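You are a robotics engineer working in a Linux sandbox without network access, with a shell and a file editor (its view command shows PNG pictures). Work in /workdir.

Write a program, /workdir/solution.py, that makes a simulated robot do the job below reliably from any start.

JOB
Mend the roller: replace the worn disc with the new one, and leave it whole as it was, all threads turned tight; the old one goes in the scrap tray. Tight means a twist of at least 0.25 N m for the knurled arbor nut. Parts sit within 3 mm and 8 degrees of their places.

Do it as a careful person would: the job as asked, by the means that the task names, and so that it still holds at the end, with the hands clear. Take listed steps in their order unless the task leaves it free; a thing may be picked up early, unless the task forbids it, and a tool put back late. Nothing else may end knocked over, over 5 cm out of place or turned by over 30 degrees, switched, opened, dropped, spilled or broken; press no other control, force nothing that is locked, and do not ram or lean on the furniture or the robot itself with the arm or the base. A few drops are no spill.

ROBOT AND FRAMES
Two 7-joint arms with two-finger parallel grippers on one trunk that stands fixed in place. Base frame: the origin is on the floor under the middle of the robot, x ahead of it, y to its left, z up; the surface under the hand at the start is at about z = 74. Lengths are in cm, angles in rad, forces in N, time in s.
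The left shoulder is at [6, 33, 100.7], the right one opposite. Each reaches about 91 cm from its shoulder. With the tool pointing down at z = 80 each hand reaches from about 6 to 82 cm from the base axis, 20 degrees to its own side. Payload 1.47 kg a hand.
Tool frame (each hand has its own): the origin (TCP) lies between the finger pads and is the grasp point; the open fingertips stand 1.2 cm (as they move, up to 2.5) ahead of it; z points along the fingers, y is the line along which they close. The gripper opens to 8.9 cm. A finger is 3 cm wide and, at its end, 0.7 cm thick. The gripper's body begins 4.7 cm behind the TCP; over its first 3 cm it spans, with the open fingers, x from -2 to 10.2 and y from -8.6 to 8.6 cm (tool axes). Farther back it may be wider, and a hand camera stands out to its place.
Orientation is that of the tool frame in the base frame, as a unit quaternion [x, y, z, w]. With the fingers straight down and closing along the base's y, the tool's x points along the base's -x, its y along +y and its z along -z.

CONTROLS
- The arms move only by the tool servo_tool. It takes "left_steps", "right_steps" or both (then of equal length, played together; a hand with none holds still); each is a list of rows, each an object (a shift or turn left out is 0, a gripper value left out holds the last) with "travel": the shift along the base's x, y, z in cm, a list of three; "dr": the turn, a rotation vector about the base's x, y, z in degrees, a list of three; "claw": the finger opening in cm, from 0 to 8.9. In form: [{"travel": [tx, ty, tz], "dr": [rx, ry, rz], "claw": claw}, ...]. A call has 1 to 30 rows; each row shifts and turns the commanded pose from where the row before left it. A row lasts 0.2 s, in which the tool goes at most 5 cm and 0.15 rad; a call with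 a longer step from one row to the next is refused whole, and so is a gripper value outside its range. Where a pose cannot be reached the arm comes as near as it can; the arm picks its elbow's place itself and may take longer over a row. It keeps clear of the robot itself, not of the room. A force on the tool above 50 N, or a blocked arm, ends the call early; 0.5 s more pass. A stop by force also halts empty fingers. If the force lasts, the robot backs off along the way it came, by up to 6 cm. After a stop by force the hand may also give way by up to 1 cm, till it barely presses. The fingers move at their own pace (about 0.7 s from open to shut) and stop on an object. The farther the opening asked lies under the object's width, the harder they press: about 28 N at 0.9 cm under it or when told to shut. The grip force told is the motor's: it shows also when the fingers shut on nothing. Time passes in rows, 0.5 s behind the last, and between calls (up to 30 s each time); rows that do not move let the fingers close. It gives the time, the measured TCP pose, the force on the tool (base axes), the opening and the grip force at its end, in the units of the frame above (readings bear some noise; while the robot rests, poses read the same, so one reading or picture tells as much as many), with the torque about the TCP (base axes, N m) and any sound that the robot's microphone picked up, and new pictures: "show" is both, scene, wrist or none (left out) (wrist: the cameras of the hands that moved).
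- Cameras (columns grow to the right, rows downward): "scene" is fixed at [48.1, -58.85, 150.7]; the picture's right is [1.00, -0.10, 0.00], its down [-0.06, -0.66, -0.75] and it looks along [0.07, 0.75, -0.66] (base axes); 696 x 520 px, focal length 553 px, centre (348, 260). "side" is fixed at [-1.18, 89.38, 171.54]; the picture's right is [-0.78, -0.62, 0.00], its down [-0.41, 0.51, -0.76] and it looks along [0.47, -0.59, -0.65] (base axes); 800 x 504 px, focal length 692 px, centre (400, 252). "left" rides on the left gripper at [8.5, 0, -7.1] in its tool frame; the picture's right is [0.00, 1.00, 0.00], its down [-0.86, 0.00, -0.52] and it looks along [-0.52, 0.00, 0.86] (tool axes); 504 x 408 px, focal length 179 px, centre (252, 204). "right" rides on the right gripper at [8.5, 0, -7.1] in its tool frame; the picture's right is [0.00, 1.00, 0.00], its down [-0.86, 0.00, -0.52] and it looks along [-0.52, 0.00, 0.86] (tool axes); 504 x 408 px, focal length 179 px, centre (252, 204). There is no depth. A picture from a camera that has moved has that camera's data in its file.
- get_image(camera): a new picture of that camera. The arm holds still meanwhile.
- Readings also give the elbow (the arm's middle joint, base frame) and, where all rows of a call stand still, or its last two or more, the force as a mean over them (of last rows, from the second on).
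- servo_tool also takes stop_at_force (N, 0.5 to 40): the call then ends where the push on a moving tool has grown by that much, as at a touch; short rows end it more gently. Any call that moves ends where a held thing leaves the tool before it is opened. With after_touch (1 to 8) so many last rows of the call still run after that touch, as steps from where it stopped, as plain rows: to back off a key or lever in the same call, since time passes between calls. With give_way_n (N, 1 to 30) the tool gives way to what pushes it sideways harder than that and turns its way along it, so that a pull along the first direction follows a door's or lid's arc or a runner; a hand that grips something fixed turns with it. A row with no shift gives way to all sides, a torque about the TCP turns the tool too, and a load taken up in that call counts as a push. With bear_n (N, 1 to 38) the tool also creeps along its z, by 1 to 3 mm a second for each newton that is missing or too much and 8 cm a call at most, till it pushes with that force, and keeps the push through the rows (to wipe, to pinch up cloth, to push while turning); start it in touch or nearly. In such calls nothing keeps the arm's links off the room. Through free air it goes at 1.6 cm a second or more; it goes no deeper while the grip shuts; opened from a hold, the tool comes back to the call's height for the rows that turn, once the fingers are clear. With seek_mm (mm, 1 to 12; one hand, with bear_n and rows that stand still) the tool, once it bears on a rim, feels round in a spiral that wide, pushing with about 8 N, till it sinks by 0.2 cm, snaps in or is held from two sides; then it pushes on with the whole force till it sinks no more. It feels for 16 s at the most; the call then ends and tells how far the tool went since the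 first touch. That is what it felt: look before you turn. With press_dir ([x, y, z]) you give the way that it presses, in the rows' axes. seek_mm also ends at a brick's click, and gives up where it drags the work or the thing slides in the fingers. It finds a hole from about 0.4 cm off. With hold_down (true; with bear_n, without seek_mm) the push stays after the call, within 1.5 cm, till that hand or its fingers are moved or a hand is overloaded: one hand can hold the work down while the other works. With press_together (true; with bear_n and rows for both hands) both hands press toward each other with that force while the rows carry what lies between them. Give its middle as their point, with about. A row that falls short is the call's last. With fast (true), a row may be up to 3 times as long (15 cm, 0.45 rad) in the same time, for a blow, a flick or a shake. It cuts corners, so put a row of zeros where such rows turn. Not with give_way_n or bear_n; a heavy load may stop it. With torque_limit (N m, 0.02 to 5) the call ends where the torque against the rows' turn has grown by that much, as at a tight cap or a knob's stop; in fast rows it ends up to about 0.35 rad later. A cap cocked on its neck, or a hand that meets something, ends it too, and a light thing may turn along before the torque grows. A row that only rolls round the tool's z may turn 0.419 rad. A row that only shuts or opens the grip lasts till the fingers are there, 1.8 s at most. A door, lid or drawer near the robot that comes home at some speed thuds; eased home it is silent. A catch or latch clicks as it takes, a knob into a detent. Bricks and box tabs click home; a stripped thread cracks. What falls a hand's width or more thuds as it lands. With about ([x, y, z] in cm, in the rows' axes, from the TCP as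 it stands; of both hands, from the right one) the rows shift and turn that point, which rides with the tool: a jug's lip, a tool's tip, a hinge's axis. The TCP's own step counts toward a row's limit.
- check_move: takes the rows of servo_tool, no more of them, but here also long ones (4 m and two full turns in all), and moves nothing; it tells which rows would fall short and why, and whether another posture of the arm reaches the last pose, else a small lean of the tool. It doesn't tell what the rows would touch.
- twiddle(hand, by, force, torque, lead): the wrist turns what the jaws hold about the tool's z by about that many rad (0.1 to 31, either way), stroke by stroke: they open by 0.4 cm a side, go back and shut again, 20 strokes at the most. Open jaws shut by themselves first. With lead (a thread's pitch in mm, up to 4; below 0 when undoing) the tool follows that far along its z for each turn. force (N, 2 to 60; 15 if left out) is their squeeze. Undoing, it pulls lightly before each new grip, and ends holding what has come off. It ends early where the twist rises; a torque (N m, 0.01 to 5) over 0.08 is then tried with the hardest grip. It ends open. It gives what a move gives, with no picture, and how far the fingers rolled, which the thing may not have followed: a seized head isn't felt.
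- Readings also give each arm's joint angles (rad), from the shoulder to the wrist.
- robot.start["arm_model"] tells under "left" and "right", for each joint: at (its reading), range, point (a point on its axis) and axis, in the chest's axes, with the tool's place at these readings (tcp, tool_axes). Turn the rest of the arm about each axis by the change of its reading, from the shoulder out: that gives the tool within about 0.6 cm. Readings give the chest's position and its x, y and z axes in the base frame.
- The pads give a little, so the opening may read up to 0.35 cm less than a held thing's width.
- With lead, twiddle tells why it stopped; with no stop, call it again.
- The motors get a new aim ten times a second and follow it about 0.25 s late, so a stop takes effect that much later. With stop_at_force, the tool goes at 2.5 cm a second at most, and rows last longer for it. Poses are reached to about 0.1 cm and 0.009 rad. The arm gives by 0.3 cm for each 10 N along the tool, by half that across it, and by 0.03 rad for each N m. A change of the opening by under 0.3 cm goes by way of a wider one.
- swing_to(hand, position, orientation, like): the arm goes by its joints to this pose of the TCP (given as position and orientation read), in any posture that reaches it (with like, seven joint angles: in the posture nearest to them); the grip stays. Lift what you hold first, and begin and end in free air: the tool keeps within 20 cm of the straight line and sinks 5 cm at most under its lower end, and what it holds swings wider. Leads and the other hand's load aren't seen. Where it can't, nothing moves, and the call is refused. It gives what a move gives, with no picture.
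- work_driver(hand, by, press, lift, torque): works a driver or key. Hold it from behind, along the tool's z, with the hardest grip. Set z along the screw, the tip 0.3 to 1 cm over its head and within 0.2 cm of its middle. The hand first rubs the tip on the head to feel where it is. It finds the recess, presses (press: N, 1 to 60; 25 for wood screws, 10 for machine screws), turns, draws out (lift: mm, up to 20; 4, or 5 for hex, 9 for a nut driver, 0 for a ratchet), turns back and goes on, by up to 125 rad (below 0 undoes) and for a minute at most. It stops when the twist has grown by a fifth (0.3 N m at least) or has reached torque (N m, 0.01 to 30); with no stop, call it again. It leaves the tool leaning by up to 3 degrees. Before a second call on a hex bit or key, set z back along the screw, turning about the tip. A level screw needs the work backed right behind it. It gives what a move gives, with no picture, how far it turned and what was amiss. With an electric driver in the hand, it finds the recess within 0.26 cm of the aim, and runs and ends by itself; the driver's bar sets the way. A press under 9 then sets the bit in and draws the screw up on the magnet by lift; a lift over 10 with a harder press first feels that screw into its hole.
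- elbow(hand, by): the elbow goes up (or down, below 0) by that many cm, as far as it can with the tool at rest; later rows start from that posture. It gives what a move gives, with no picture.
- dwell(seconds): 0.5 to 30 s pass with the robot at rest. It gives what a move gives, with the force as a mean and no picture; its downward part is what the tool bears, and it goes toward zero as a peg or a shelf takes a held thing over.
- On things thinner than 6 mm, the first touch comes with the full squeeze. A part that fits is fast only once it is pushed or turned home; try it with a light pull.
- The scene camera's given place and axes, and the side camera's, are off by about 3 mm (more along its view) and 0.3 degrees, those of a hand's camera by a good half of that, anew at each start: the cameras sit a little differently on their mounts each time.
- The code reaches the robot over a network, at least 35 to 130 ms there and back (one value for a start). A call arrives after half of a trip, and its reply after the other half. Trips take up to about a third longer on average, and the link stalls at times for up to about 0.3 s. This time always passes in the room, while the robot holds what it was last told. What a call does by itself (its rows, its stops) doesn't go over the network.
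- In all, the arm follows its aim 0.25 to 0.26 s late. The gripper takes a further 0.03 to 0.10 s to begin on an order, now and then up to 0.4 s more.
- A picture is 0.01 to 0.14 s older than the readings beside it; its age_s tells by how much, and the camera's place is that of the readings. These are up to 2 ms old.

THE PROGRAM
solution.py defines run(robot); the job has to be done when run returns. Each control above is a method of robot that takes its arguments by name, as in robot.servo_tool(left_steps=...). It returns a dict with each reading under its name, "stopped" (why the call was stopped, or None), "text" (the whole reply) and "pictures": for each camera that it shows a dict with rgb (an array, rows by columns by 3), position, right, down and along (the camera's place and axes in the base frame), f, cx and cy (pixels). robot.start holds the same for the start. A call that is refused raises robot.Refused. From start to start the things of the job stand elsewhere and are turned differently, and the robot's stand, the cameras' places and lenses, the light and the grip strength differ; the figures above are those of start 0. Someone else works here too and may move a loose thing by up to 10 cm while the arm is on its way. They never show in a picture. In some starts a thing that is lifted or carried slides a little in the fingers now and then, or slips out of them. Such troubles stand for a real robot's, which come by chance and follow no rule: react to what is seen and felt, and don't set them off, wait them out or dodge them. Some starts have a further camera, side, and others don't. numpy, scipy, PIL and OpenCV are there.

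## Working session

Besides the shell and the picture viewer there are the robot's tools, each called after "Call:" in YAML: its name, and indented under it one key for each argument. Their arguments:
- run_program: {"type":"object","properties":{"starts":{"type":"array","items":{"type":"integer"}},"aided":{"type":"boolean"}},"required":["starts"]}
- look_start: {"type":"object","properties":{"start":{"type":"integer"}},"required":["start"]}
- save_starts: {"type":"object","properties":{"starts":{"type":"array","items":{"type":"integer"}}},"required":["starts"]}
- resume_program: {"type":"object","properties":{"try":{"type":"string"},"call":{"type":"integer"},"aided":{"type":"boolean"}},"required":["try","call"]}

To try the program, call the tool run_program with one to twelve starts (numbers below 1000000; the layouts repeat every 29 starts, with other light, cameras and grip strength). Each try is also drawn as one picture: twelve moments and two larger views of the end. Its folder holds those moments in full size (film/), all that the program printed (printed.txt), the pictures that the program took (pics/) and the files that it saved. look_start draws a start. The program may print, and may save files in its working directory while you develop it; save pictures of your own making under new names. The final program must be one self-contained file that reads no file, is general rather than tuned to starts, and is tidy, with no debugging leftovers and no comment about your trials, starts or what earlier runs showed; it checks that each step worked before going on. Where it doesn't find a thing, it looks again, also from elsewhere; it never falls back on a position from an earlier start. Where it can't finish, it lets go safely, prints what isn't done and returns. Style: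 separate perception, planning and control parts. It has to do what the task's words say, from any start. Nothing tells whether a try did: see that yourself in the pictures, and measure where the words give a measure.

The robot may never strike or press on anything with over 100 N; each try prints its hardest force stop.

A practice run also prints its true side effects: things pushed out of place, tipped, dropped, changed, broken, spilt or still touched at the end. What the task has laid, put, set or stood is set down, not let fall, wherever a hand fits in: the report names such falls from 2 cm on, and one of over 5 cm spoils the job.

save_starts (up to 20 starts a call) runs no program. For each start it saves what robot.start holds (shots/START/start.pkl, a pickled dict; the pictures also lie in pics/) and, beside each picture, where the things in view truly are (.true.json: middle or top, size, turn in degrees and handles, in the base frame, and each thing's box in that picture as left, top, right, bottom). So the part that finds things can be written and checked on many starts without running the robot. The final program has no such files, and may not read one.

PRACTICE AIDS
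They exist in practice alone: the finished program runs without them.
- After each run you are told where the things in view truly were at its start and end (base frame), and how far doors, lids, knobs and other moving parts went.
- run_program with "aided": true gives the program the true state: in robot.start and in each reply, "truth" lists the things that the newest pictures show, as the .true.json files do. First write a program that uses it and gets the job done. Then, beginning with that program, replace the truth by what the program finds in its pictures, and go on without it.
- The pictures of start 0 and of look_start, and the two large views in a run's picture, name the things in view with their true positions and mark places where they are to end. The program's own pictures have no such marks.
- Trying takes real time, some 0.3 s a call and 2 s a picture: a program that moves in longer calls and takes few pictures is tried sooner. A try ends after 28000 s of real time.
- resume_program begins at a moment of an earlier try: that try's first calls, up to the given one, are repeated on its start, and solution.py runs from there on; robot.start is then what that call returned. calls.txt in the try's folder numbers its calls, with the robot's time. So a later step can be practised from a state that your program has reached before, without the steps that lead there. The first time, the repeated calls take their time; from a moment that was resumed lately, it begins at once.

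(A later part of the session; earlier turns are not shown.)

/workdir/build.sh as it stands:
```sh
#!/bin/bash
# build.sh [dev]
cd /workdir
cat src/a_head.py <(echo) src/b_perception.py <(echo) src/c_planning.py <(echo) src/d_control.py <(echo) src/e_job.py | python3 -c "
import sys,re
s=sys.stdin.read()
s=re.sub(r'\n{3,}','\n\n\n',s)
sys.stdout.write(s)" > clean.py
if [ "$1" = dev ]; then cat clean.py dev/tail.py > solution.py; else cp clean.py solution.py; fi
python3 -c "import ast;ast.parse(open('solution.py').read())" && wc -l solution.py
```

```bash
cd /workdir; cp -r src old/src6; ./build.sh; python3 dev/lint.py; awk 'length>120' clean.py | wc -l; cat exp/inject.py; cat dev/tail.py; cat clean.py dev/tail.py exp/inject.py > solution.py
```

```text
1991 solution.py
unused globals ['run']
unused members []
unknown members ['CELL']
0

# ---- practice only: drop parts on purpose
_INJ={'n':0,'rng':None,'done':{}}
_travel=Job.travel
def _drop_travel(self,arm,goal,opening=None):
    if _INJ['rng'] is None: _INJ['rng']=np.random.default_rng(int(abs(self.layout.arbor[0]*1000))+SEED)
    rng=_INJ['rng']; part=arm.load
    if part and length((goal.p-arm.pose.p)[:2])>10 and _INJ['n']<MAXDROPS and _INJ['done'].get(id(part),0)<2 and rng.random()<PDROP[part.kind.name] and not isinstance(arm.grip,Wedge):
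        _INJ['n']+=1; _INJ['done'][id(part)]=_INJ['done'].get(id(part),0)+1
        self.make_way(arm)
        course=self.layout.low_course(arm.side,arm.course(goal),arm.hull(opening))
        if course[0].p[2]>arm.pose.p[2]+0.3: arm.move(course[0])
        ks=[k for k in range(1,15) if length((course[k].p-self.layout.arbor)[:2])>1.5]
        k=int(rng.choice(ks)); far=length((course[k].p-self.layout.arbor)[:2])
        w=2*part.kind.radius+1.6
        if rng.random()<PTILT and far>8:
            tilt=rng.uniform(0.5,1.0); arm.move_along(course[1:k+1])
            arm.move(within_reach(arm.side,arm.pose.at_height(max(arm.pose.p[2],self.layout.bench+rng.uniform(14,22)))))
            keep=arm.pose; away=unit((keep.p-self.layout.arbor)*[1,1,0]); back=-toward(bearing(arm.side,keep.p))
            axis=np.cross(UP,unit(back+0.5*toward(rng.uniform(0,6.28))))
            arm.play(rows_along([keep,Pose(spin(tilt*axis)@keep.R,keep.p)],3.0))
            arm.release(LOST); _log('   ## DROP',part.kind.name,'far %.1f z %.0f tilt %.0f'%(far,keep.p[2],np.degrees(tilt)))
            arm.play(rows_along([arm.pose,keep],3.0))
        else:
            rows=rows_along([arm.pose,*course[1:]],3.0,eased=True); at=arm.pose.p+np.cumsum([r['travel'] for r in rows],0)
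            i=int(np.argmin(length(at-course[k].p))); rows[max(i-1,0)]['claw']=w
            self.rig.do('servo_tool',**{arm.side+'_steps':rows[:min(i+2,30)]})
            arm.release(LOST); _log('   ## DROP',part.kind.name,'far %.1f z %.0f moving'%(far,course[k].p[2]))
        raise Mishap(f'the {part.kind.name} was dropped on purpose')
    return _travel(self,arm,goal,opening)
Job.travel=_drop_travel
SEED,MAXDROPS,PTILT=3,4,0.35
PDROP={'nut':0.6,'flange':0.3,'spacer':0.3,'disc':0.6,'worn disc':0.4}


# ---- dev hooks
import pickle as _pk, builtins as _b, traceback as _tb, time as _time
_LOG=open('log.txt','a')
def _log(*a):
    _b.print(*a,file=_LOG); _LOG.flush()
def print(*a):
    _b.print(*a); _log('PRINT',*a)
_np=lambda v,n=2:np.round(np.asarray(v,float),n).tolist()
_S={'n':0,'pic':0,'truth':[],'job':None}
class _Proxy:
    def __init__(s,r): s.r=r; s.start=r.start; s.Refused=r.Refused
    def __getattr__(s,name):
        f=getattr(s.r,name)
        def call(**k):
            _S['n']+=1
            try: r=f(**k)
            except Exception as e:
                _log('#%d'%_S['n'],name,'EXC',repr(e)[:300]); raise
            if name=='check_move':
                _log('#%d'%_S['n'],'check',r['text'][:260].replace('\n',' ')); return r
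            if 'truth' in r: _S['truth']=r['truth']
            if name=='get_image':
                _S['pic']=_S['n']
                j=_S['job']; cam=k['camera']; p=dict(r['pictures'][cam])
                p['rgb']=cv2.imencode('.png',np.asarray(p['rgb']))[1]
                d={'picture':p,'cam':cam,'truth':r.get('truth'),'balance':j.rig.balances[cam]}
                if cam in j.arms:
                    a=j.arms[cam]; d.update(tool=(a.pose.R,a.pose.p),eye=(a.eye.R,a.eye.p),gap=a.gap,load=a.load and a.load.kind.name)
                _pk.dump(d,open('p%03d.pkl'%_S['n'],'wb'))
                _log('#%d'%_S['n'],'image',cam)
                return r
            if name=='dwell': h=_S.get('h','left')
            else: h=k.get('hand') or ('left' if 'left_steps' in k else 'right'); _S['h']=h
            rows=k.get(h+'_steps',[])
            what=name if not rows else '%dr %s%s'%(len(rows),_np(np.sum([q.get('travel',[0,0,0]) for q in rows],0)),' claw %.1f'%rows[0]['claw'] if 'claw' in rows[0] else '')
            if name=='twiddle': what+=' %.1f'%k['by']
            R=Rotation.from_quat(r[h+'_orientation']).as_matrix()
            ex=[x for x in r['text'].split('\n') if x and not x.startswith(('t:','left_','right_','chest','left joints allow','right joints allow','stopped in','stopped:','truth'))]
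            _log('#%d t%.0f %s %s g%s -> p%s h%.1f lean%s F%s gap%.2f q7 %.1f %s %s'%(_S['n'],r['t'],h[0],what,k.get('stop_at_force','-'),r[h+'_position'],np.degrees(np.arctan2(R[1,0],R[0,0])),_np(np.degrees(R[:2,2]),1),r[h+'_force'],r[h+'_finger_gap'],r[h+'_joint angles'][6],('STOP '+r['stopped'][:75]) if r['stopped'] else '',' | '.join(ex)[:200]))
            return r
        return call
_NAMES={'nut':'knurled arbor nut','flange':'roller flange'}
def _true(kind,p):
    o=[t for t in (_S['truth'] or []) if t['name']==_NAMES.get(kind.name,kind.name) and 'centre' in t]
    if not o: return ''
    t=min(o,key=lambda t:length(np.array(t['centre'])+[0,0,kind.height/2]-p))
    return ' TRUE %s yaw %.0f tilt %s'%(_np(np.array(t['centre'])+[0,0,kind.height/2]),np.degrees(wrap(np.radians(t['yaw']+90),SIXTH)),t['tilt'])
def _truec(kind,xy):
    o=[t for t in (_S['truth'] or []) if t['name']==_NAMES.get(kind.name,kind.name) and 'centre' in t]
    if not o: return ''
    t=min(o,key=lambda t:length(np.array(t['centre'][:2])-xy))
    return ' TRUE %s tilt %s'%(t['centre'],t['tilt'])
def _pose(q): return '%s turn %.1f tilt %s'%(_np(q.p),np.degrees(wrap(q.turn,SIXTH)),_np(np.degrees(q.R[:2,2]),1))
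_fp=find_part
def find_part(view,kind,plane,reach,*a,**k):
    s=_fp(view,kind,plane,reach,*a,**k)
    _log('     find',kind.name,'r%.1f'%reach,a,{q:v for q,v in k.items() if q!='allowed'},'->',(_pose(s.pose)+' sup %.2f'%s.support) if s else 'NONE',_true(kind,(s.pose if s else plane).p))
    return s
_fh=find_held
def find_held(view,kind,grip):
    g=_fh(view,kind,grip)
    _log('     held',_np(grip.p),'->',g and (_np(g.p),_pose(view.tool@g)))
    return g
_ft=find_tray
def find_tray(grid,views):
    t=_ft(grid,views); _log('     tray',len(views),t and (_np(t.p),round(np.degrees(t.turn))),[(q['top'],q['yaw']%90) for q in (_S['truth'] or []) if q['name']=='scrap']); return t
def _wrap(cls,name):
    f=getattr(cls,name)
    def g(self,*a,**k):
        _log('>>',name,*[getattr(getattr(x,'kind',None),'name',None) or getattr(x,'side',None) or (_np(x) if isinstance(x,(float,np.ndarray)) else '') for x in a])
        r=f(self,*a,**k)
        if name=='look_round': _log('     leads',_np(r,1),_true(a[2].kind,a[2].pose.p))
        if name=='inspect': _log('     seen',[(_np(a[0].kind.middle(q.pose)),round(np.degrees(q.pose.tilt)),round(q.support,2)) for q in sorted(r,key=lambda q:-q.support)[:3]],_truec(a[0].kind,a[1]))
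        if name=='search': _log('     found',a[0].where,_np(a[0].kind.middle(a[0].pose)),round(np.degrees(a[0].pose.tilt)),_truec(a[0].kind,a[0].place))
        if name=='regrasp': _log('     grip',[(_np(q.load.kind.middle(q.grip)),_np(np.degrees(levelling(q.grip)),0)) for q in self.arms.values() if q.load])
        if name=='measure_arbor': _log('     plate',round(np.degrees(self.layout.plate.turn),1))
        if name=='feel_top': _log('     top',r and round(r,2))
        if name in('take_off','measure_arbor','survey'): _log('     arbor',_np(self.layout.arbor,3),_np(self.layout.axis_places,3),_np(np.degrees(wrap(np.array(self.layout.hexagon_turns),SIXTH)),1),'eye',_np(self.worker.eye.p,3))
        return r
    g.__name__=name
    setattr(cls,name,g)
for _n in 'survey measure_arbor feel_top search take_off unscrew pick put_down scrap put_on thread_on tighten leave regrasp look_round inspect'.split(): _wrap(Job,_n)
_init=Job.__init__
def _i(self,robot): _S['job']=self; _init(self,robot)
Job.__init__=_i
_run=run
def run(robot):
    t0=_time.time(); _S['truth']=robot.start.get('truth')
    try: _run(_Proxy(robot))
    except Exception:
        _log(_tb.format_exc()); raise
    finally: _log('real s',round(_time.time()-t0))
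```

```bash
cd /workdir; cat src/b_perception.py | head -300
```

```text
# ------------------------------------------------------------------------------ perception

@dataclass
class View:
    """A picture with its camera's pose. For a hand's camera, the last three tell what hides things."""
    picture: dict
    camera: Pose
    balance: np.ndarray
    tool: Pose = None
    gap: float = 0.0
    load_radius: float = 0.0

    @property
    def origin(self):
        return self.camera.p

    @cached_property
    def image(self):
        return cv2.GaussianBlur(np.asarray(self.picture["rgb"], np.float32), (0, 0), 0.5)

    @cached_property
    def colours(self):
        """Brightness, log(red / green) and log(blue / green), all as against the bench."""
        rgb = (cv2.GaussianBlur(self.image, (0, 0), 0.8) + 8) / self.balance
        red, green, blue = np.moveaxis(np.log(rgb), 2, 0)
        return np.dstack([rgb.mean(axis=2), red - green, blue - green]).astype(np.float32)

    @cached_property
    def edges(self):
        return edge_field(self.image)

    def project(self, points):
        local = (points - self.origin) @ self.camera.R
        centre = np.array([self.picture["cx"], self.picture["cy"]]) - 0.5
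        return centre + self.picture["f"] * local[..., :2] / np.maximum(local[..., 2:], 1e-3)

    def sees(self, points):
        """Whether the points lie in the picture and are not behind the hand."""
        pixels = self.project(points)
        rows, columns = self.image.shape[:2]
        seen = np.all((pixels > 2) & (pixels < [columns - 3, rows - 3]), axis=-1)
        if self.tool is None:
            return seen
        to_tool = self.tool.inverse()
        eye = to_tool.apply(self.origin)
        rays = to_tool.apply(points) - eye
        seen &= pixels[..., 1] < 0.8 * rows
        seen &= length(eye[:2] + rays[..., :2] * (2.7 - eye[2]) / np.maximum(rays[..., 2:], 1e-6)) >= self.load_radius
        for x in (1.6, 0.8, 0.0, -0.8, -1.6):
            way = (x - eye[0]) / np.minimum(rays[..., 0], -1e-6)
            side, ahead = np.abs(eye[1] + way * rays[..., 1]) - self.gap / 2, eye[2] + way * rays[..., 2]
            width = np.interp(ahead, [-5.0, -2.0, 0.0, 2.5], [6.0, 3.5, 1.6, 1.0])
            seen &= ~((way < 1) & (ahead < finger_reach(self.gap) + 0.1) & (side > -0.08) & (side < width))
        return seen

    def colour_at(self, points):
        return sample(self.colours, self.project(points))


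def camera_pose(picture):
    axes = np.column_stack([picture["right"], picture["down"], picture["along"]])
    return Pose(Rotation.from_matrix(axes).as_matrix(), np.array(picture["position"], float))


def sample(image, pixels):
    grid = pixels.reshape(len(pixels), -1, 2).astype(np.float32)
    values = cv2.remap(image, grid, None, cv2.INTER_LINEAR, borderMode=cv2.BORDER_REPLICATE)
    return values.reshape(pixels.shape[:-1] + image.shape[2:])


def edge_field(image):
    """Each pixel's edge direction as a doubled angle, of length 1 for a clear edge and 0 for none."""
    scale = 1 / np.sqrt(cv2.GaussianBlur(image.mean(axis=2), (0, 0), 1.5) + 10)[..., None]
    dx, dy = (cv2.Scharr(image, cv2.CV_32F, *order) / 32 * scale for order in ((1, 0), (0, 1)))
    xx, yy, xy = (cv2.GaussianBlur((a * b).sum(axis=2), (0, 0), 0.6) for a, b in ((dx, dx), (dy, dy), (dx, dy)))
    return np.dstack([xx - yy, 2 * xy]) / (xx + yy + 0.4)[..., None]


def doubled(normals):
    x, y = normals[..., 0], normals[..., 1]
    return np.stack([x * x - y * y, 2 * x * y], axis=-1)


def is_red(colour):
    return (colour[..., 1] > 0.55) & (colour[..., 2] > -0.45)


def is_blue(colour):
    return colour[..., 2] - colour[..., 1] > 0.5


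def is_brass(colour):
    warmth = colour[..., 1] - colour[..., 2]
    return (warmth > 0.33) & (colour[..., 2] < -0.2) & (colour[..., 1] < 0.5)


def is_bench(colour):
    return (np.abs(colour[..., 1:]).max(axis=-1) < 0.14) & (colour[..., 0] > 0.6) & (colour[..., 0] < 1.6)


class BenchMap:
    """A grid on the bench, on which the colours of several views are laid together."""
    CELL = 0.5

    def __init__(self, z):
        self.z = z
        self.corner = np.array([15.0, -75.0])
        cells = np.stack(np.meshgrid(np.arange(170), np.arange(300), indexing="ij"), axis=-1)
        self.xy = self.corner + cells * self.CELL

    def points(self, height):
        return np.dstack([self.xy, np.full(self.xy.shape[:2], self.z + height)])

    def marks(self, view, test, height):
        points = self.points(height)
        return test(view.colour_at(points)) & view.sees(points)

    def footprint(self, views, test, heights):
        """Votes for a prism of this colour: for it where all its heights match, against where bench shows."""
        votes = np.zeros(self.xy.shape[:2], np.float32)
        for view in views:
            votes += np.all([self.marks(view, test, height) for height in heights], axis=0)
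            votes -= np.any([self.marks(view, is_bench, height) for height in heights], axis=0)
        return votes

    def mean_over(self, votes, shape, reach):
        """The mean of the votes over a shape laid round each cell."""
        steps = np.arange(-reach, reach + 0.1, self.CELL)
        kernel = shape(*np.meshgrid(steps, steps, indexing="ij")).astype(np.float32)
        return cv2.filter2D(votes, -1, kernel / kernel.sum())

    def ring_mean(self, votes, inner, outer):
        return self.mean_over(votes, lambda x, y: (np.hypot(x, y) >= inner) & (np.hypot(x, y) <= outer), np.ceil(outer))

    def best(self, score):
        index = np.unravel_index(np.argmax(score), score.shape)
        return self.xy[index], score[index]

    def value(self, grid, xy):
        cells = np.moveaxis((xy - self.corner) / self.CELL, -1, 0)
        return ndimage.map_coordinates(grid, cells, order=1, mode="nearest")

    def test(self, marked):
        """A function that tells of places whether they lie on marked cells."""
        return lambda xy: self.value(marked.astype(np.float32), xy) > 0.5


def bench_colour(picture):
    """The bench's colour in a picture of the whole work place."""
    view = View(picture, camera_pose(picture), np.ones(3))
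    points = BenchMap(BENCH_Z).points(0.0)[40:120:2, 70:230:2]
    rgb = sample(view.image, view.project(points))[view.sees(points)]
    grey = rgb[(np.ptp(rgb, axis=1) < 0.3 * rgb.max(axis=1)) & (rgb.mean(axis=1) > 40) & (rgb.mean(axis=1) < 150)]
    return (np.median(grey, axis=0) if len(grey) > 20 else np.full(3, 80.0)) + 8


def find_roller(grid, views):
    """The place of the brass stack that stands on a blue plate, or None."""
    stack = grid.ring_mean(grid.footprint(views, is_brass, (5.5, 8.5, 14.0)), 0.0, 4.0)
    blue = sum(grid.marks(view, is_blue, 1.0).astype(np.float32) for view in views)
    plate = grid.ring_mean(blue, 4.0, 6.0)
    xy, score = grid.best(np.minimum(stack, 2 * plate) + 0.3 * (stack + plate))
    return xy if score > 0.6 else None


def find_plate(grid, views, centre):
    """The pose of the top of the roller's square plate, by the directions in which its corners show."""
    offsets = (grid.xy - centre) @ [1, 1j]
    corners = (np.abs(offsets) > 0.52 * PLATE_SIDE) & (np.abs(offsets) < 0.71 * PLATE_SIDE)
    votes = grid.footprint(views, is_blue, (0.2, PLATE_HEIGHT - 0.2))
    return Pose.level([*centre, grid.z + PLATE_HEIGHT], np.angle(-np.sum((votes * offsets ** 4)[corners])) / 4)


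def find_spare(grid, views, roller):
    """The place of the brass disc that lies on the bench, or None."""
    votes = grid.footprint(views, is_brass, (1.0,))
    score = np.minimum(grid.ring_mean(votes, 2.5, 4.5), -grid.ring_mean(votes, 5.5, 7.0))
    xy, score = grid.best(np.where(length(grid.xy - roller) > 10, score, -9))
    return xy if score > 0.45 else None


def find_tray(grid, views):
    """The pose of the red square tray's floor, or None."""
    votes = grid.footprint(views, is_red, (0.3, TRAY_HEIGHT - 0.3))
    found = []
    for turn in np.arange(0, np.pi / 2, 0.07):
        def size(x, y, c=np.cos(turn), s=np.sin(turn)):
            return 2 * np.maximum(np.abs(c * x + s * y), np.abs(c * y - s * x))
        inside = grid.mean_over(votes, lambda x, y: size(x, y) <= TRAY_SIDE, 14)
        around = grid.mean_over(votes, lambda x, y: np.abs(size(x, y) - TRAY_SIDE - 1.5) < 1.5, 14)
        found.append(grid.best(np.where(inside > 0.25, inside - 0.4 * around, -9)) + (turn,))
    xy, score, turn = max(found, key=lambda entry: entry[1])
    return Pose.level([*xy, grid.z + TRAY_FLOOR], turn) if score > 0.3 else None


def open_bench(grid, views, things):
    """For each cell, how far it lies inside the bench that is seen to be bare but for the given (xy, radius)."""
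    clear = np.any([grid.marks(view, is_bench, 0.0) for view in views if view.tool is not None], axis=0)
    clear |= sum(grid.marks(view, is_bench, 0.0).astype(int) for view in views) >= 2
    for xy, radius in things:
        clear |= length(grid.xy - xy) < radius
    clear = ndimage.binary_opening(clear, iterations=3)
    patches, _ = ndimage.label(~ndimage.binary_opening(~clear, iterations=2))
    clear = np.pad(patches == np.bincount(patches[patches > 0]).argmax(), 1)
    return (ndimage.distance_transform_edt(clear) - ndimage.distance_transform_edt(~clear))[1:-1, 1:-1] * grid.CELL


RIM, BORE, OTHER, FRINGE = range(4)


def ring_edge(radius, z, count=48):
    """Points on a ring, the directions that lead from the part over that edge, and those along it."""
    outward = circle(1.0, count)
    return radius * outward + z * UP, outward, np.cross(UP, outward)


def bore_edge(kind, z):
    if not kind.hexagonal:
        outward = circle(1.0, 24)
        return kind.bore * outward + z * UP, -outward, np.cross(UP, outward)
    outward = np.repeat(circle(1.0, 6) @ spin(SIXTH / 2 * UP).T, 6, axis=0)
    along = np.cross(UP, outward)
    return BORE_APOTHEM * outward + np.tile(np.linspace(-0.38, 0.38, 6), 6)[:, None] * along + z * UP, -outward, along


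def wall_edges(radius, top, bottom, eye):
    """The two lines in which a cylinder's wall turns away from the eye."""
    levels = np.arange(bottom + 0.2, top - 0.1, 0.25)
    angles = np.arctan2(eye[1], eye[0]) + np.arccos(radius / length(eye[:2])) * np.array([1, -1])
    outward = np.repeat([toward(angle) for angle in angles], len(levels), axis=0)
    return radius * outward + np.tile(levels, 2)[:, None] * UP, outward, np.tile(UP, (len(outward), 1))


def fringe_edge(eye):
    """The tips of a disc's bristles, where they stand out against what lies behind."""
    level = -HUB_HEIGHT - BRUSH_THICKNESS / 2
    points, outward, along = ring_edge(DISC.extent - 0.05, level, 72)
    return points - 0.3 * np.sign((outward @ eye) * (eye[2] - level))[:, None] * UP, outward, along


@cache
def fixed_edges(kind, above):
    """The rings and the bore as they show from above or from below, each with its group."""
    way = 1 if above else -1
    edges = []
    for index, (radius, *levels) in enumerate(kind.cylinders[::way]):
        near, far = levels[::way]
        group = OTHER if index else RIM
        if radius > kind.radius:
            edges.append((group, ring_edge(CLAMP_RADIUS, near)))
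        else:
            edges += [(group, ring_edge(radius - CHAMFER, near)), (OTHER, ring_edge(radius, far + way * CHAMFER))]
    return edges + [(BORE, bore_edge(kind, 0.0 if above else -kind.height))]


def hidden(kind, points, eye):
    """Whether the part itself lies between these points and the eye."""
    rays = eye - points
    climb = np.where(np.abs(rays[:, 2]) < 1e-6, 1e-6, rays[:, 2])
    nearest = -np.sum(points[:, :2] * rays[:, :2], axis=1) / np.maximum(length(rays[:, :2]) ** 2, 1e-9)
    covered = np.zeros(len(points), bool)
    for radius, top, bottom in kind.cylinders:
        enter, leave = np.sort([(top - 0.01 - points[:, 2]) / climb, (bottom + 0.01 - points[:, 2]) / climb], axis=0)
        passing = points + rays * np.clip(nearest, np.maximum(enter, 0.0), np.maximum(leave, 0.0))[:, None]
        covered |= (leave > 0) & (length(passing[:, :2]) < radius - 0.01)
    return covered


def outline(kind, pose, origin):
    """The edges that show from `origin`: points, directions outward and along, and groups."""
    eye = pose.inverse().apply(origin)
    edges = fixed_edges(kind, bool(eye[2] > -kind.height / 2))
    edges = edges + [(OTHER, wall_edges(radius, top, bottom, eye)) for radius, top, bottom in kind.cylinders
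                     if radius <= kind.radius < length(eye[:2])]
    if kind.fringed:
        edges.append((FRINGE, fringe_edge(eye)))
    points, outward, along = (np.vstack([edge[i] for _, edge in edges]) for i in range(3))
    groups = np.concatenate([np.full(len(edge[0]), group) for group, edge in edges])
    shown = ~hidden(kind, points, eye) | (groups == FRINGE)
    return pose.apply(points[shown]), outward[shown] @ pose.R.T, along[shown] @ pose.R.T, groups[shown]


def pictured_outline(view, kind, pose):
    """The edges that the picture can show: points, their pixels, the normals there, and groups."""
    edges = outline(kind, pose, view.origin)
    seen = view.sees(edges[0])
    points, outward, along, groups = (array[seen] for array in edges)
    pixels = view.project(points)
    normals = unit(view.project(points + 0.01 * along) - pixels)[:, ::-1] * [1, -1]
    inverted = np.sum(normals * (view.project(points + 0.01 * outward) - pixels), axis=1) < 0
    return points, pixels, np.where(inverted[:, None], -normals, normals), groups


def one_per_cell(places, cell):
    """The indices of places thinned out so that edges which fall together count once."""
    return np.unique(np.round(places / cell) @ [1.0, 1e4], return_index=True)[1]


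def nearest_edges(view, pixels, normals, reach):
    """The offset along each normal to the best edge within reach (in pixels), and its weight."""
```

```bash
cd /workdir; cat src/b_perception.py | tail -n +301
```

```text
    step = 0.25
    offsets = np.arange(-reach - 3 * step, reach + 3.5 * step, step)
    line = pixels[:, None] + offsets[None, :, None] * normals[:, None]
    across = (normals[:, ::-1] * [1, -1])[:, None]
    profile = sum(sample(view.image, line + shift * across) for shift in (-1.0, 0.0, 1.0)) / 3
    slope = ndimage.gaussian_filter1d(profile, 0.45 / step, axis=1, order=1, mode="nearest") / step
    contrast = length(slope) / np.sqrt(profile.mean(axis=(1, 2)) + 10)[:, None]
    before, middle, after = contrast[:, 2:-4], contrast[:, 3:-3], contrast[:, 4:-2]
    clarity = middle ** 2 / (middle ** 2 + 0.6)
    merit = (middle >= before) * (middle > after) * np.sqrt(middle) * np.exp(-(offsets[3:-3] / reach) ** 2)
    best = np.arange(len(pixels)), merit.argmax(axis=1)
    bend = np.minimum(before[best] - 2 * middle[best] + after[best], -1e-9)
    refined = offsets[3:-3][best[1]] + step * np.clip((before[best] - after[best]) / (2 * bend), -1, 1)
    return refined, clarity[best] * (merit[best] > 0)


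@dataclass(frozen=True)
class Sighting:
    pose: Pose
    support: float      # how well the pictures' edges bear the pose out


def edge_equations(view, kind, pose, reach):
    """How far the outline is from the picture's edges, and how a shift, a turn and a swelling change that."""
    points, pixels, normals, groups = pictured_outline(view, kind, pose)
    if len(points) < 20:
        return np.zeros((0, 7)), np.zeros(0), np.zeros(0)
    offsets, weights = nearest_edges(view, pixels, normals, reach)
    slopes = np.column_stack([np.sum((view.project(points + 0.01 * axis) - pixels) * normals, axis=1) / 0.01
                              for axis in np.eye(3)])
    jacobian = np.column_stack([slopes, np.cross(points - pose.p, slopes), groups < OTHER])
    return jacobian, offsets, weights * np.array([1.0, 1.5, 0.4, 0.4])[groups]


def fit_part(views, kind, start, height_sd, tilt_sd, reaches=(3.0, 2.5, 2.0, 1.5, 1.25, 1.25)):
    """Moves the part's outline from `start` onto the pictures' edges; the sd's hold it to the start's plane.

    Gives a pose for each view: they differ by as much as a camera's place may be off.
    """
    pose, shifts = start, np.zeros((len(views), 3))
    slack = 0.15 if len(views) > 1 else 0.001
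    firmness = 0.25 / np.array([3.0, 3.0, height_sd, tilt_sd, tilt_sd, 1.0, 0.15] + [slack] * shifts.size)
    for reach in reaches:
        blocks, offsets, weights = zip(*(edge_equations(view, kind, pose.shifted(shift), reach)
                                         for view, shift in zip(views, shifts)))
        jacobian = np.hstack([np.vstack(blocks), linalg.block_diag(*(block[:, :3] for block in blocks))])
        offsets, weights = np.concatenate(offsets), np.concatenate(weights)
        drift = np.concatenate([pose.p - start.p, spin_vector(pose.R @ start.R.T), [0.0], shifts.ravel()])
        step = np.zeros(len(drift))
        for _ in range(4):
            trust = 0.3 * weights / (1 + ((offsets - jacobian @ step) / (0.3 * reach)) ** 2)
            step = np.linalg.solve(jacobian.T @ (trust[:, None] * jacobian) + np.diag(firmness ** 2),
                                   jacobian.T @ (trust * offsets) - firmness ** 2 * drift)
        pose, shifts = Pose(spin(step[3:6]) @ pose.R, pose.p + step[:3]), shifts + step[7:].reshape(-1, 3)
    return [pose.shifted(shift) for shift in shifts]


def edge_matches(view, pixels, normals):
    """How well the picture has an edge of that direction at each of these pixels."""
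    return np.sum(sample(view.edges, pixels) * doubled(normals), axis=1) if len(pixels) else np.zeros(0)


def fit_face(view, kind, start, height_sd, tilt_sd):
    """Fits a part whose top face is turned to the camera, and rates it mainly by that face's rim and bore."""
    pose, = fit_part([view], kind, start, height_sd, tilt_sd)
    _, pixels, normals, groups = pictured_outline(view, kind, pose)
    matches = edge_matches(view, pixels, normals)
    rim, bore, other = (matches[groups == group].sum() / max(np.sum(groups == group), least)
                        for group, least in ((RIM, 28), (BORE, 14), (OTHER, 8)))
    return Sighting(pose, 0.3 * (rim + bore) + 0.25 * min(rim, bore) + 0.15 * other)


def evidence(matches):
    """Grows with each edge that is where it should be, and shrinks with each that is missing."""
    return (np.maximum(matches, -0.1) - 0.27).sum(axis=0) / 12.0


def stands_alone(view, kind, pose):
    """Whether the picture has no clear edge close round the part."""
    ring = kind.middle(pose) + circle(kind.extent + 1.3, 96) @ view.camera.R.T
    return length(sample(view.edges, view.project(ring)))[view.sees(ring)].max(initial=0.0) < 0.55


def outline_evidence(view, kind, pose, alone):
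    """The evidence for an outline; amid other edges its best direction is left out, as any line could give that."""
    _, pixels, normals, _ = pictured_outline(view, kind, pose)
    kept = one_per_cell(pixels, max(1.5, 0.25 * view.picture["f"] / length(pose.p - view.origin)))
    matches = edge_matches(view, pixels[kept], normals[kept])
    aligned = circle(1.0, 12)[:, :2] @ doubled(normals[kept]).T > 0.77
    return evidence(matches) + (0.7 if alone else -max(evidence(matches[these]) for these in aligned))


def ring_colours(view, pose, radius, z):
    points = pose.apply(circle(radius, 36, z))
    return view.colour_at(points)[view.sees(points)]


def share(marks):
    return marks.mean() if len(marks) else 0.0


def has_red_hub(view, pose):
    hub = np.vstack([ring_colours(view, pose, 1.55, 0.0), ring_colours(view, pose, 2.25, -1.0)])
    return share(hub[:, 1] > 0.3) > 0.35


def has_colour(view, kind, pose):
    """Whether the part, and what lies round it, have the colours of its kind."""
    near = 0.0 if pose.inverse().apply(view.origin)[2] > 0 else -kind.steps[0][1]
    body, brush = ring_colours(view, pose, kind.radius - 0.45, near), ring_colours(view, pose, 3.4, -1.3)
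    blueness = body[:, 2] - body[:, 1]
    if kind.name == SPACER.name:
        return share(blueness > 0.05) > 0.3
    if kind.name == WORN.name:
        return has_red_hub(view, pose) and share(is_red(brush)) < 0.5
    if share(blueness > 0.25) > 0.3 or share(body[:, 1] > 0.3) > 0.3:
        return False
    return share(is_brass(brush)) > 0.35 if kind.has_brush else share(is_brass(body)) < 0.3


def outline_peaks(view, kind, plane, attitudes, reach, count, allowed):
    """Likely poses, best first: `attitudes` are poses in the plane's frame, slid up to `reach` along it."""
    cell = np.clip(length(plane.p - view.origin) / view.picture["f"], 0.07 if reach < 4 else 0.11, 0.16)
    margin, tile = int((5.0 + 4.0 * kind.fringed) / cell), int(min(2 * reach, 7.0) / cell) + 1
    tiles = int(np.ceil(2 * reach / cell / tile))
    steps = (np.arange(tiles * tile + 2 * margin) - margin - tiles * tile // 2) * cell
    flat = np.dstack([*np.meshgrid(steps, steps), np.zeros((len(steps), len(steps)))])
    points = plane.apply(flat)
    seen = view.sees(points)
    edges = edge_field(sample(view.image, view.project(points))) * seen[..., None]
    busy = cv2.blur(length(edges), (int(5.0 / cell),) * 2) > 0.05
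    wanted = seen & busy & (length(flat) <= reach)
    wanted[wanted] = allowed(points[wanted][:, :2])
    windows = [np.lib.stride_tricks.sliding_window_view(edges[..., i].copy(), (tile, tile)) for i in range(2)]
    eye = plane.inverse().apply(view.origin)

    def response(attitude, row, column):
        middle = flat[row + tile // 2, column + tile // 2]
        edge, _, along, _ = outline(kind, attitude.shifted(middle), eye)
        cast, ahead = ((eye + (q - eye) * eye[2] / (eye[2] - q[:, 2:]))[:, :2] for q in (edge, edge + 0.01 * along))
        kept = one_per_cell(cast, 0.2)
        columns, rows = np.round((cast[kept] - middle[:2]) / cell).astype(int).clip(-margin, margin).T
        directions = -doubled(unit(ahead - cast)[kept]).astype(np.float32)
        return evidence(sum(windows[i][row + rows, column + columns] * directions[:, i, None, None] for i in range(2)))

    score, which = np.full(wanted.shape, -3.0, np.float32), np.zeros(wanted.shape, int)
    for row, column in product(range(margin, margin + tiles * tile, tile), repeat=2):
        area = np.s_[row:row + tile, column:column + tile]
        if wanted[area].any():
            scores = np.array([response(attitude, row, column) for attitude in attitudes])
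            score[area], which[area] = np.where(wanted[area], scores.max(axis=0), -3.0), scores.argmax(axis=0)
    score = cv2.GaussianBlur(score, (0, 0), 0.7)
    spacing = int((0.5 if reach < 4 else 2.5) / cell) | 1
    peaks = np.argwhere((score == ndimage.maximum_filter(score, spacing)) & (score > -1.0) & wanted)
    peaks = sorted(map(tuple, peaks), key=lambda peak: -score[peak])[:count]
    return [plane @ attitudes[which[peak]].shifted(flat[peak]) for peak in peaks]


def anywhere(places):
    return True


def bore_turns(kind):
    return [Pose.level(np.zeros(3), turn) for turn in np.arange(6 if kind.hexagonal else 1) * SIXTH / 6]


def find_part(view, kind, plane, reach, height_sd=0.003, tilt_sd=0.005, coloured=True, allowed=anywhere):
    """The best sighting of such a part with its top face about in the given plane, or None."""
    starts = outline_peaks(view, kind, plane, bore_turns(kind), reach, 4 if reach < 4 else 12, allowed)
    found = [fit_face(view, kind, start, height_sd, tilt_sd) for start in starts]
    found = [seen for seen in found if seen.support > 0.42 and (not coloured or has_colour(view, kind, seen.pose))]
    return max(found, key=lambda seen: seen.support, default=None)


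@cache
def lying_poses(kind):
    """Ways in which a part may lie or lean on a floor that is 1 cm under the origin."""
    leans = [(0, 1), (27, 6), (58, 10), (90, 12)] + [(122, 10), (153, 6), (180, 1)] * (not kind.reversible)
    if kind.has_brush:
        leans = [(0, 1), (15, 6), (35, 12), (72, 24), (90, 18), (112, 24), (140, 10), (162, 6), (180, 1)]
    return [kind.stood(spin(np.radians(lean) * axis), -UP) for lean, count in leans for axis in circle(1.0, count)]


def fit_fallen(views, first, kind, start):
    """Fits a part of any attitude to the view in which it was spotted, then to all; gives a pose for each view."""
    height_sd = 1.5 if len(views) > 1 else 0.15
    pose, = fit_part([first], replace(kind, hexagonal=False), start, height_sd, 0.3, (3.0, 2.5, 2.0))
    pose = max((pose @ turn for turn in bore_turns(kind)), key=lambda pose: outline_evidence(first, kind, pose, True))
    return fit_part(views, kind, pose, height_sd, 0.3, (5.0, 3.5, 2.5, 2.0, 1.5, 1.25))


def rate_fits(views, kind, fits):
    """Sightings, best first, for these fits; rivals at one place stand alone if one of them does."""
    def mean(measure, poses, *arguments):
        return np.mean([measure(view, kind, pose, *arguments) for view, pose in zip(views, poses)])

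    lone = [kind.middle(poses[0]) for poses in fits if mean(stands_alone, poses) > 0.5]
    found = []
    for poses in fits:
        alone = any(length(kind.middle(poses[0]) - middle) < 1.0 for middle in lone)
        support = mean(outline_evidence, poses, alone) if mean(has_colour, poses) > 0.5 else -9.0
        found.append(Sighting(Pose(poses[0].R, np.mean([pose.p for pose in poses], axis=0)), support))
    return sorted(found, key=lambda seen: -seen.support)


def find_fallen(views, kind, spot, reach, allowed=anywhere):
    """Sightings, best first, of such a part in any attitude up to `reach` from this spot on the bench."""
    kind = replace(kind, fringed=kind.has_brush)
    plain, plane = replace(kind, hexagonal=False), Pose.level(spot + UP)
    fits = []
    for view in views:
        starts = outline_peaks(view, plain, plane, lying_poses(kind), reach, 4 if reach < 4 else 8, allowed)
        starts += [kind.overturned(start) for start in starts if not kind.reversible]
        fits += [fit_fallen(views, view, kind, start) for start in starts]
    return rate_fits(views, kind, fits)


def spot_fallen(grid, view, kind, possible, nooks):
    """Sightings from afar of such a part on the possible cells, both on the bare bench and next to things."""
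    bare = grid.ring_mean(grid.marks(view, is_bench, 0.0).astype(np.float32), kind.extent + 1.0, kind.extent + 2.5)
    under = np.append(view.origin[:2], grid.z)
    return [seen for cells in (bare > 0.8, (bare <= 0.8) & ((bare > 0.45) | nooks))
            for seen in find_fallen([view], kind, under, 35.0, grid.test(cells & possible))]


def calibrate(views, top):
    """The camera's pose in the tool frame and the nut's place, from views round and beside it; or None."""
    told = views[0].tool.inverse() @ views[0].camera

    def eye(values):
        return told @ Pose(spin(values[3:6]), values[:3])

    def nut(values):
        return np.append(values[6:], top[2])

    def corrected(view, values):
        return replace(view, camera=view.tool @ eye(values))

    def misfit(values):
        errors = [corrected(view, values).project(nut(values)) - pixel for view, pixel in sights]
        return np.concatenate([*errors, 0.3 * values[:6] / [0.2, 0.2, 0.3, 0.004, 0.004, 0.004]])

    values = np.concatenate([np.zeros(6), top[:2]])
    for reach, height_sd in ((1.8, 0.4), (0.5, 0.15), (0.5, 0.1)):
        found = [(view, find_part(corrected(view, values), NUT, Pose.level(nut(values)), reach, height_sd))
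                 for view in views]
        sights = [(view, corrected(view, values).project(seen.pose.p)) for view, seen in found if seen]
        if len(sights) < len(views) - 1:
            return None
        values = optimize.least_squares(misfit, values, loss="soft_l1", f_scale=0.7).x
    return (eye(values), nut(values)) if np.median(np.abs(misfit(values)[:-6])) < 1.0 else None


def find_held(view, kind, grip):
    """The held part's pose in the tool frame, given where it sat before; or None if it is not seen."""
    before = view.tool @ grip
    free = find_part(view, kind, before, 1.5, height_sd=0.4, tilt_sd=0.1, coloured=False)
    if free is None:
        return None
    firm = fit_face(view, kind, before, 0.003, 0.003)
    lean = length(np.cross(free.pose.R[:, 2], before.R[:, 2]))
    unmoved = length(firm.pose.p - before.p) < 0.08 and lean < 0.04 and firm.support > free.support - 0.08
    seen = Pose(firm.pose.R, (firm.pose.p + before.p) / 2) if unmoved else free.pose
    return view.tool.inverse() @ seen
```

Call:
run_program:
  starts: [19,6,1,24]
  aided: true

```text
start 19: the program ran to its end; ended at 1800 s after 685 calls; force stops 0; side effects: br worn was dropped, not set down; br disc was dropped, not set down; br nut was dropped, not set down; br flange was dropped, not set down; picture: runs/041_start19/film.png
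truly, at the start (base frame, cm): disc middle [61.5, 23.0, 79.3], turned -90.0 degrees; disc middle [61.5, 23.0, 82.5], turned -90.0 degrees; disc middle [71.8, 38.0, 75.1], turned 48.0 degrees; disc middle [61.5, 23.0, 88.9], turned -90.0 degrees; roller flange middle [61.5, 23.0, 90.5], turned -90.0 degrees; knurled arbor nut middle [61.5, 23.0, 92.0], turned -90.0 degrees; worn disc middle [61.5, 23.0, 85.7], turned -90.0 degrees; scrap top [54.4, 0.2, 74.4], turned -85.0 degrees; scrap tray middle [54.4, 0.2, 75.7], turned -85.0 degrees
truly, at the end (base frame, cm): disc middle [61.5, 23.0, 79.3], turned -90.0 degrees; disc middle [61.5, 23.0, 82.5], turned -90.0 degrees; spacer middle [61.5, 23.0, 84.1], turned -90.0 degrees; disc middle [61.5, 23.0, 85.7], turned 30.0 degrees; spacer middle [61.5, 23.0, 87.3], turned -89.0 degrees; disc middle [61.5, 23.0, 88.9], turned -90.0 degrees; roller flange middle [61.5, 23.0, 90.5], turned -89.0 degrees; knurled arbor nut middle [61.5, 23.0, 92.0], turned -50.0 degrees; worn disc middle [54.6, 0.0, 75.5], turned 133.0 degrees; scrap top [54.4, 0.2, 74.4], turned -85.0 degrees
Trying again: the nut was dropped on purpose.
Trying again: the flange was dropped on purpose.
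Trying again: the disc was dropped on purpose.
Trying again: the worn disc was dropped on purpose.
The roller is mended and tight, and the worn disc is in the tray.

start 6: the program ran to its end; ended at 1931 s after 727 calls; force stops 0; side effects: br worn was dropped, not set down; br disc was dropped, not set down; br nut was dropped, not set down; br flange was dropped, not set down; picture: runs/041_start6/film.png
truly, at the start (base frame, cm): disc middle [56.5, 8.0, 79.3], turned -90.0 degrees; disc middle [56.5, 8.0, 82.5], turned -90.0 degrees; disc middle [55.7, 33.9, 75.1], turned -157.0 degrees; disc middle [56.5, 8.0, 88.9], turned -90.0 degrees; roller flange middle [56.5, 8.0, 90.5], turned -90.0 degrees; knurled arbor nut middle [56.5, 8.0, 92.0], turned -90.0 degrees; worn disc middle [56.5, 8.0, 85.7], turned -90.0 degrees; scrap top [73.3, -14.4, 74.4], turned -69.0 degrees
truly, at the end (base frame, cm): disc middle [56.5, 8.0, 79.3], turned -90.0 degrees; disc middle [56.5, 8.0, 82.5], turned -90.0 degrees; spacer middle [56.5, 8.0, 84.1], turned -90.0 degrees; disc middle [56.5, 8.0, 85.7], turned 149.0 degrees; disc middle [56.5, 8.0, 88.9], turned -91.0 degrees; roller flange middle [56.5, 8.0, 90.5], turned -31.0 degrees; knurled arbor nut middle [56.5, 8.0, 92.0], turned 99.0 degrees; worn disc middle [73.7, -14.5, 75.5], turned 171.0 degrees; scrap top [73.3, -14.4, 74.4], turned -69.0 degrees
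Trying again: the nut was dropped on purpose.
Trying again: the flange was dropped on purpose.
Trying again: the disc was dropped on purpose.
Trying again: the worn disc was dropped on purpose.
The roller is mended and tight, and the worn disc is in the tray.

start 1: the program ran to its end; ended at 1302 s after 352 calls; force stops 0; side effects: br disc on the floor; picture: runs/041_start1/film.png
truly, at the start (base frame, cm): disc middle [66.5, 28.0, 79.3], turned -90.0 degrees; disc middle [66.5, 28.0, 82.5], turned -90.0 degrees; disc middle [54.5, 56.0, 75.1], turned 149.0 degrees; disc middle [66.5, 28.0, 88.9], turned -90.0 degrees; roller flange middle [66.5, 28.0, 90.5], turned -90.0 degrees; knurled arbor nut middle [66.5, 28.0, 92.0], turned -90.0 degrees; worn disc middle [66.5, 28.0, 85.7], turned -90.0 degrees; scrap top [72.5, 4.3, 74.4], turned -75.0 degrees
truly, at the end (base frame, cm): disc middle [66.5, 28.0, 79.3], turned -90.0 degrees; disc middle [66.5, 28.0, 82.5], turned -90.0 degrees; disc middle [54.5, 56.0, 75.1], turned 149.0 degrees; spacer middle [66.5, 28.0, 87.3], turned -90.0 degrees; roller flange middle [50.6, 25.8, 74.5], turned -130.0 degrees; knurled arbor nut middle [62.9, 43.9, 75.0], turned -137.0 degrees; worn disc middle [66.5, 28.0, 85.7], turned -90.0 degrees; scrap top [72.5, 4.3, 74.4], turned -75.0 degrees
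Trying again: the nut was dropped on purpose.
Trying again: the disc was dropped on purpose.
Stopped: the disc is nowhere to be seen. Not done: the worn disc is not in the tray; the new disc is not fitted; the roller is not whole and tight.

start 24: the program ran to its end; ended at 1022 s after 383 calls; force stops 0; side effects: none; picture: runs/041_start24/film.png
truly, at the start (base frame, cm): disc middle [51.5, 23.0, 79.3], turned -90.0 degrees; disc middle [51.5, 23.0, 82.5], turned -90.0 degrees; disc middle [58.8, 47.6, 75.1], turned -139.0 degrees; disc middle [51.5, 23.0, 88.9], turned -90.0 degrees; roller flange middle [51.5, 23.0, 90.5], turned -90.0 degrees; knurled arbor nut middle [51.5, 23.0, 92.0], turned -90.0 degrees; worn disc middle [51.5, 23.0, 85.7], turned -90.0 degrees; scrap top [45.3, 1.5, 74.4], turned -57.0 degrees; scrap tray middle [45.3, 1.5, 75.7], turned -57.0 degrees
truly, at the end (base frame, cm): disc middle [51.5, 23.0, 79.3], turned -90.0 degrees; disc middle [51.5, 23.0, 82.5], turned -90.0 degrees; disc middle [51.5, 23.0, 85.7], turned -150.0 degrees; disc middle [51.5, 23.0, 88.9], turned -90.0 degrees; roller flange middle [51.5, 23.0, 90.5], turned 30.0 degrees; knurled arbor nut middle [51.5, 23.0, 91.9], turned -8.0 degrees; worn disc middle [45.5, 1.5, 75.5], turned -93.0 degrees; scrap top [45.3, 1.5, 74.4], turned -57.0 degrees
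Trying again: the nut was dropped on purpose.
Trying again: the flange was dropped on purpose.
Trying again: the flange was dropped on purpose.
Trying again: the disc was dropped on purpose.
The roller is mended and tight, and the worn disc is in the tray.
```

```bash
cd /workdir; ./build.sh; cmp clean.py solution.py && cp solution.py old/solution_042.py; grep -n -i -E "trial|start [0-9]|debug|TODO|earlier run|open\(|pickle|truth" solution.py; grep -n "DROP\|found\|PRINT" runs/041_start1/log.txt
```

```text
1991 solution.py
92:   ## DROP nut far 8.0 z 97 tilt 49
94:PRINT Trying again: the nut was dropped on purpose.
127:     found askew [60.07, 35.99, 75.56] 160  TRUE [60.1, 35.9, 75.6] tilt 157
181:     found askew [59.85, 43.09, 74.93] 180  TRUE [59.9, 43.2, 75.0] tilt 180
235:     found askew [61.73, 43.61, 75.98] 91  TRUE [61.8, 43.6, 75.9] tilt 90
288:     found on the bench [62.85, 43.89, 74.93] 0  TRUE [62.9, 43.9, 75.0] tilt 0
335:   ## DROP disc far 9.3 z 97 moving
336:PRINT Trying again: the disc was dropped on purpose.
491:PRINT Stopped: the disc is nowhere to be seen. Not done: the worn disc is not in the tray; the new disc is not fitted; the roller is not whole and tight.
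```

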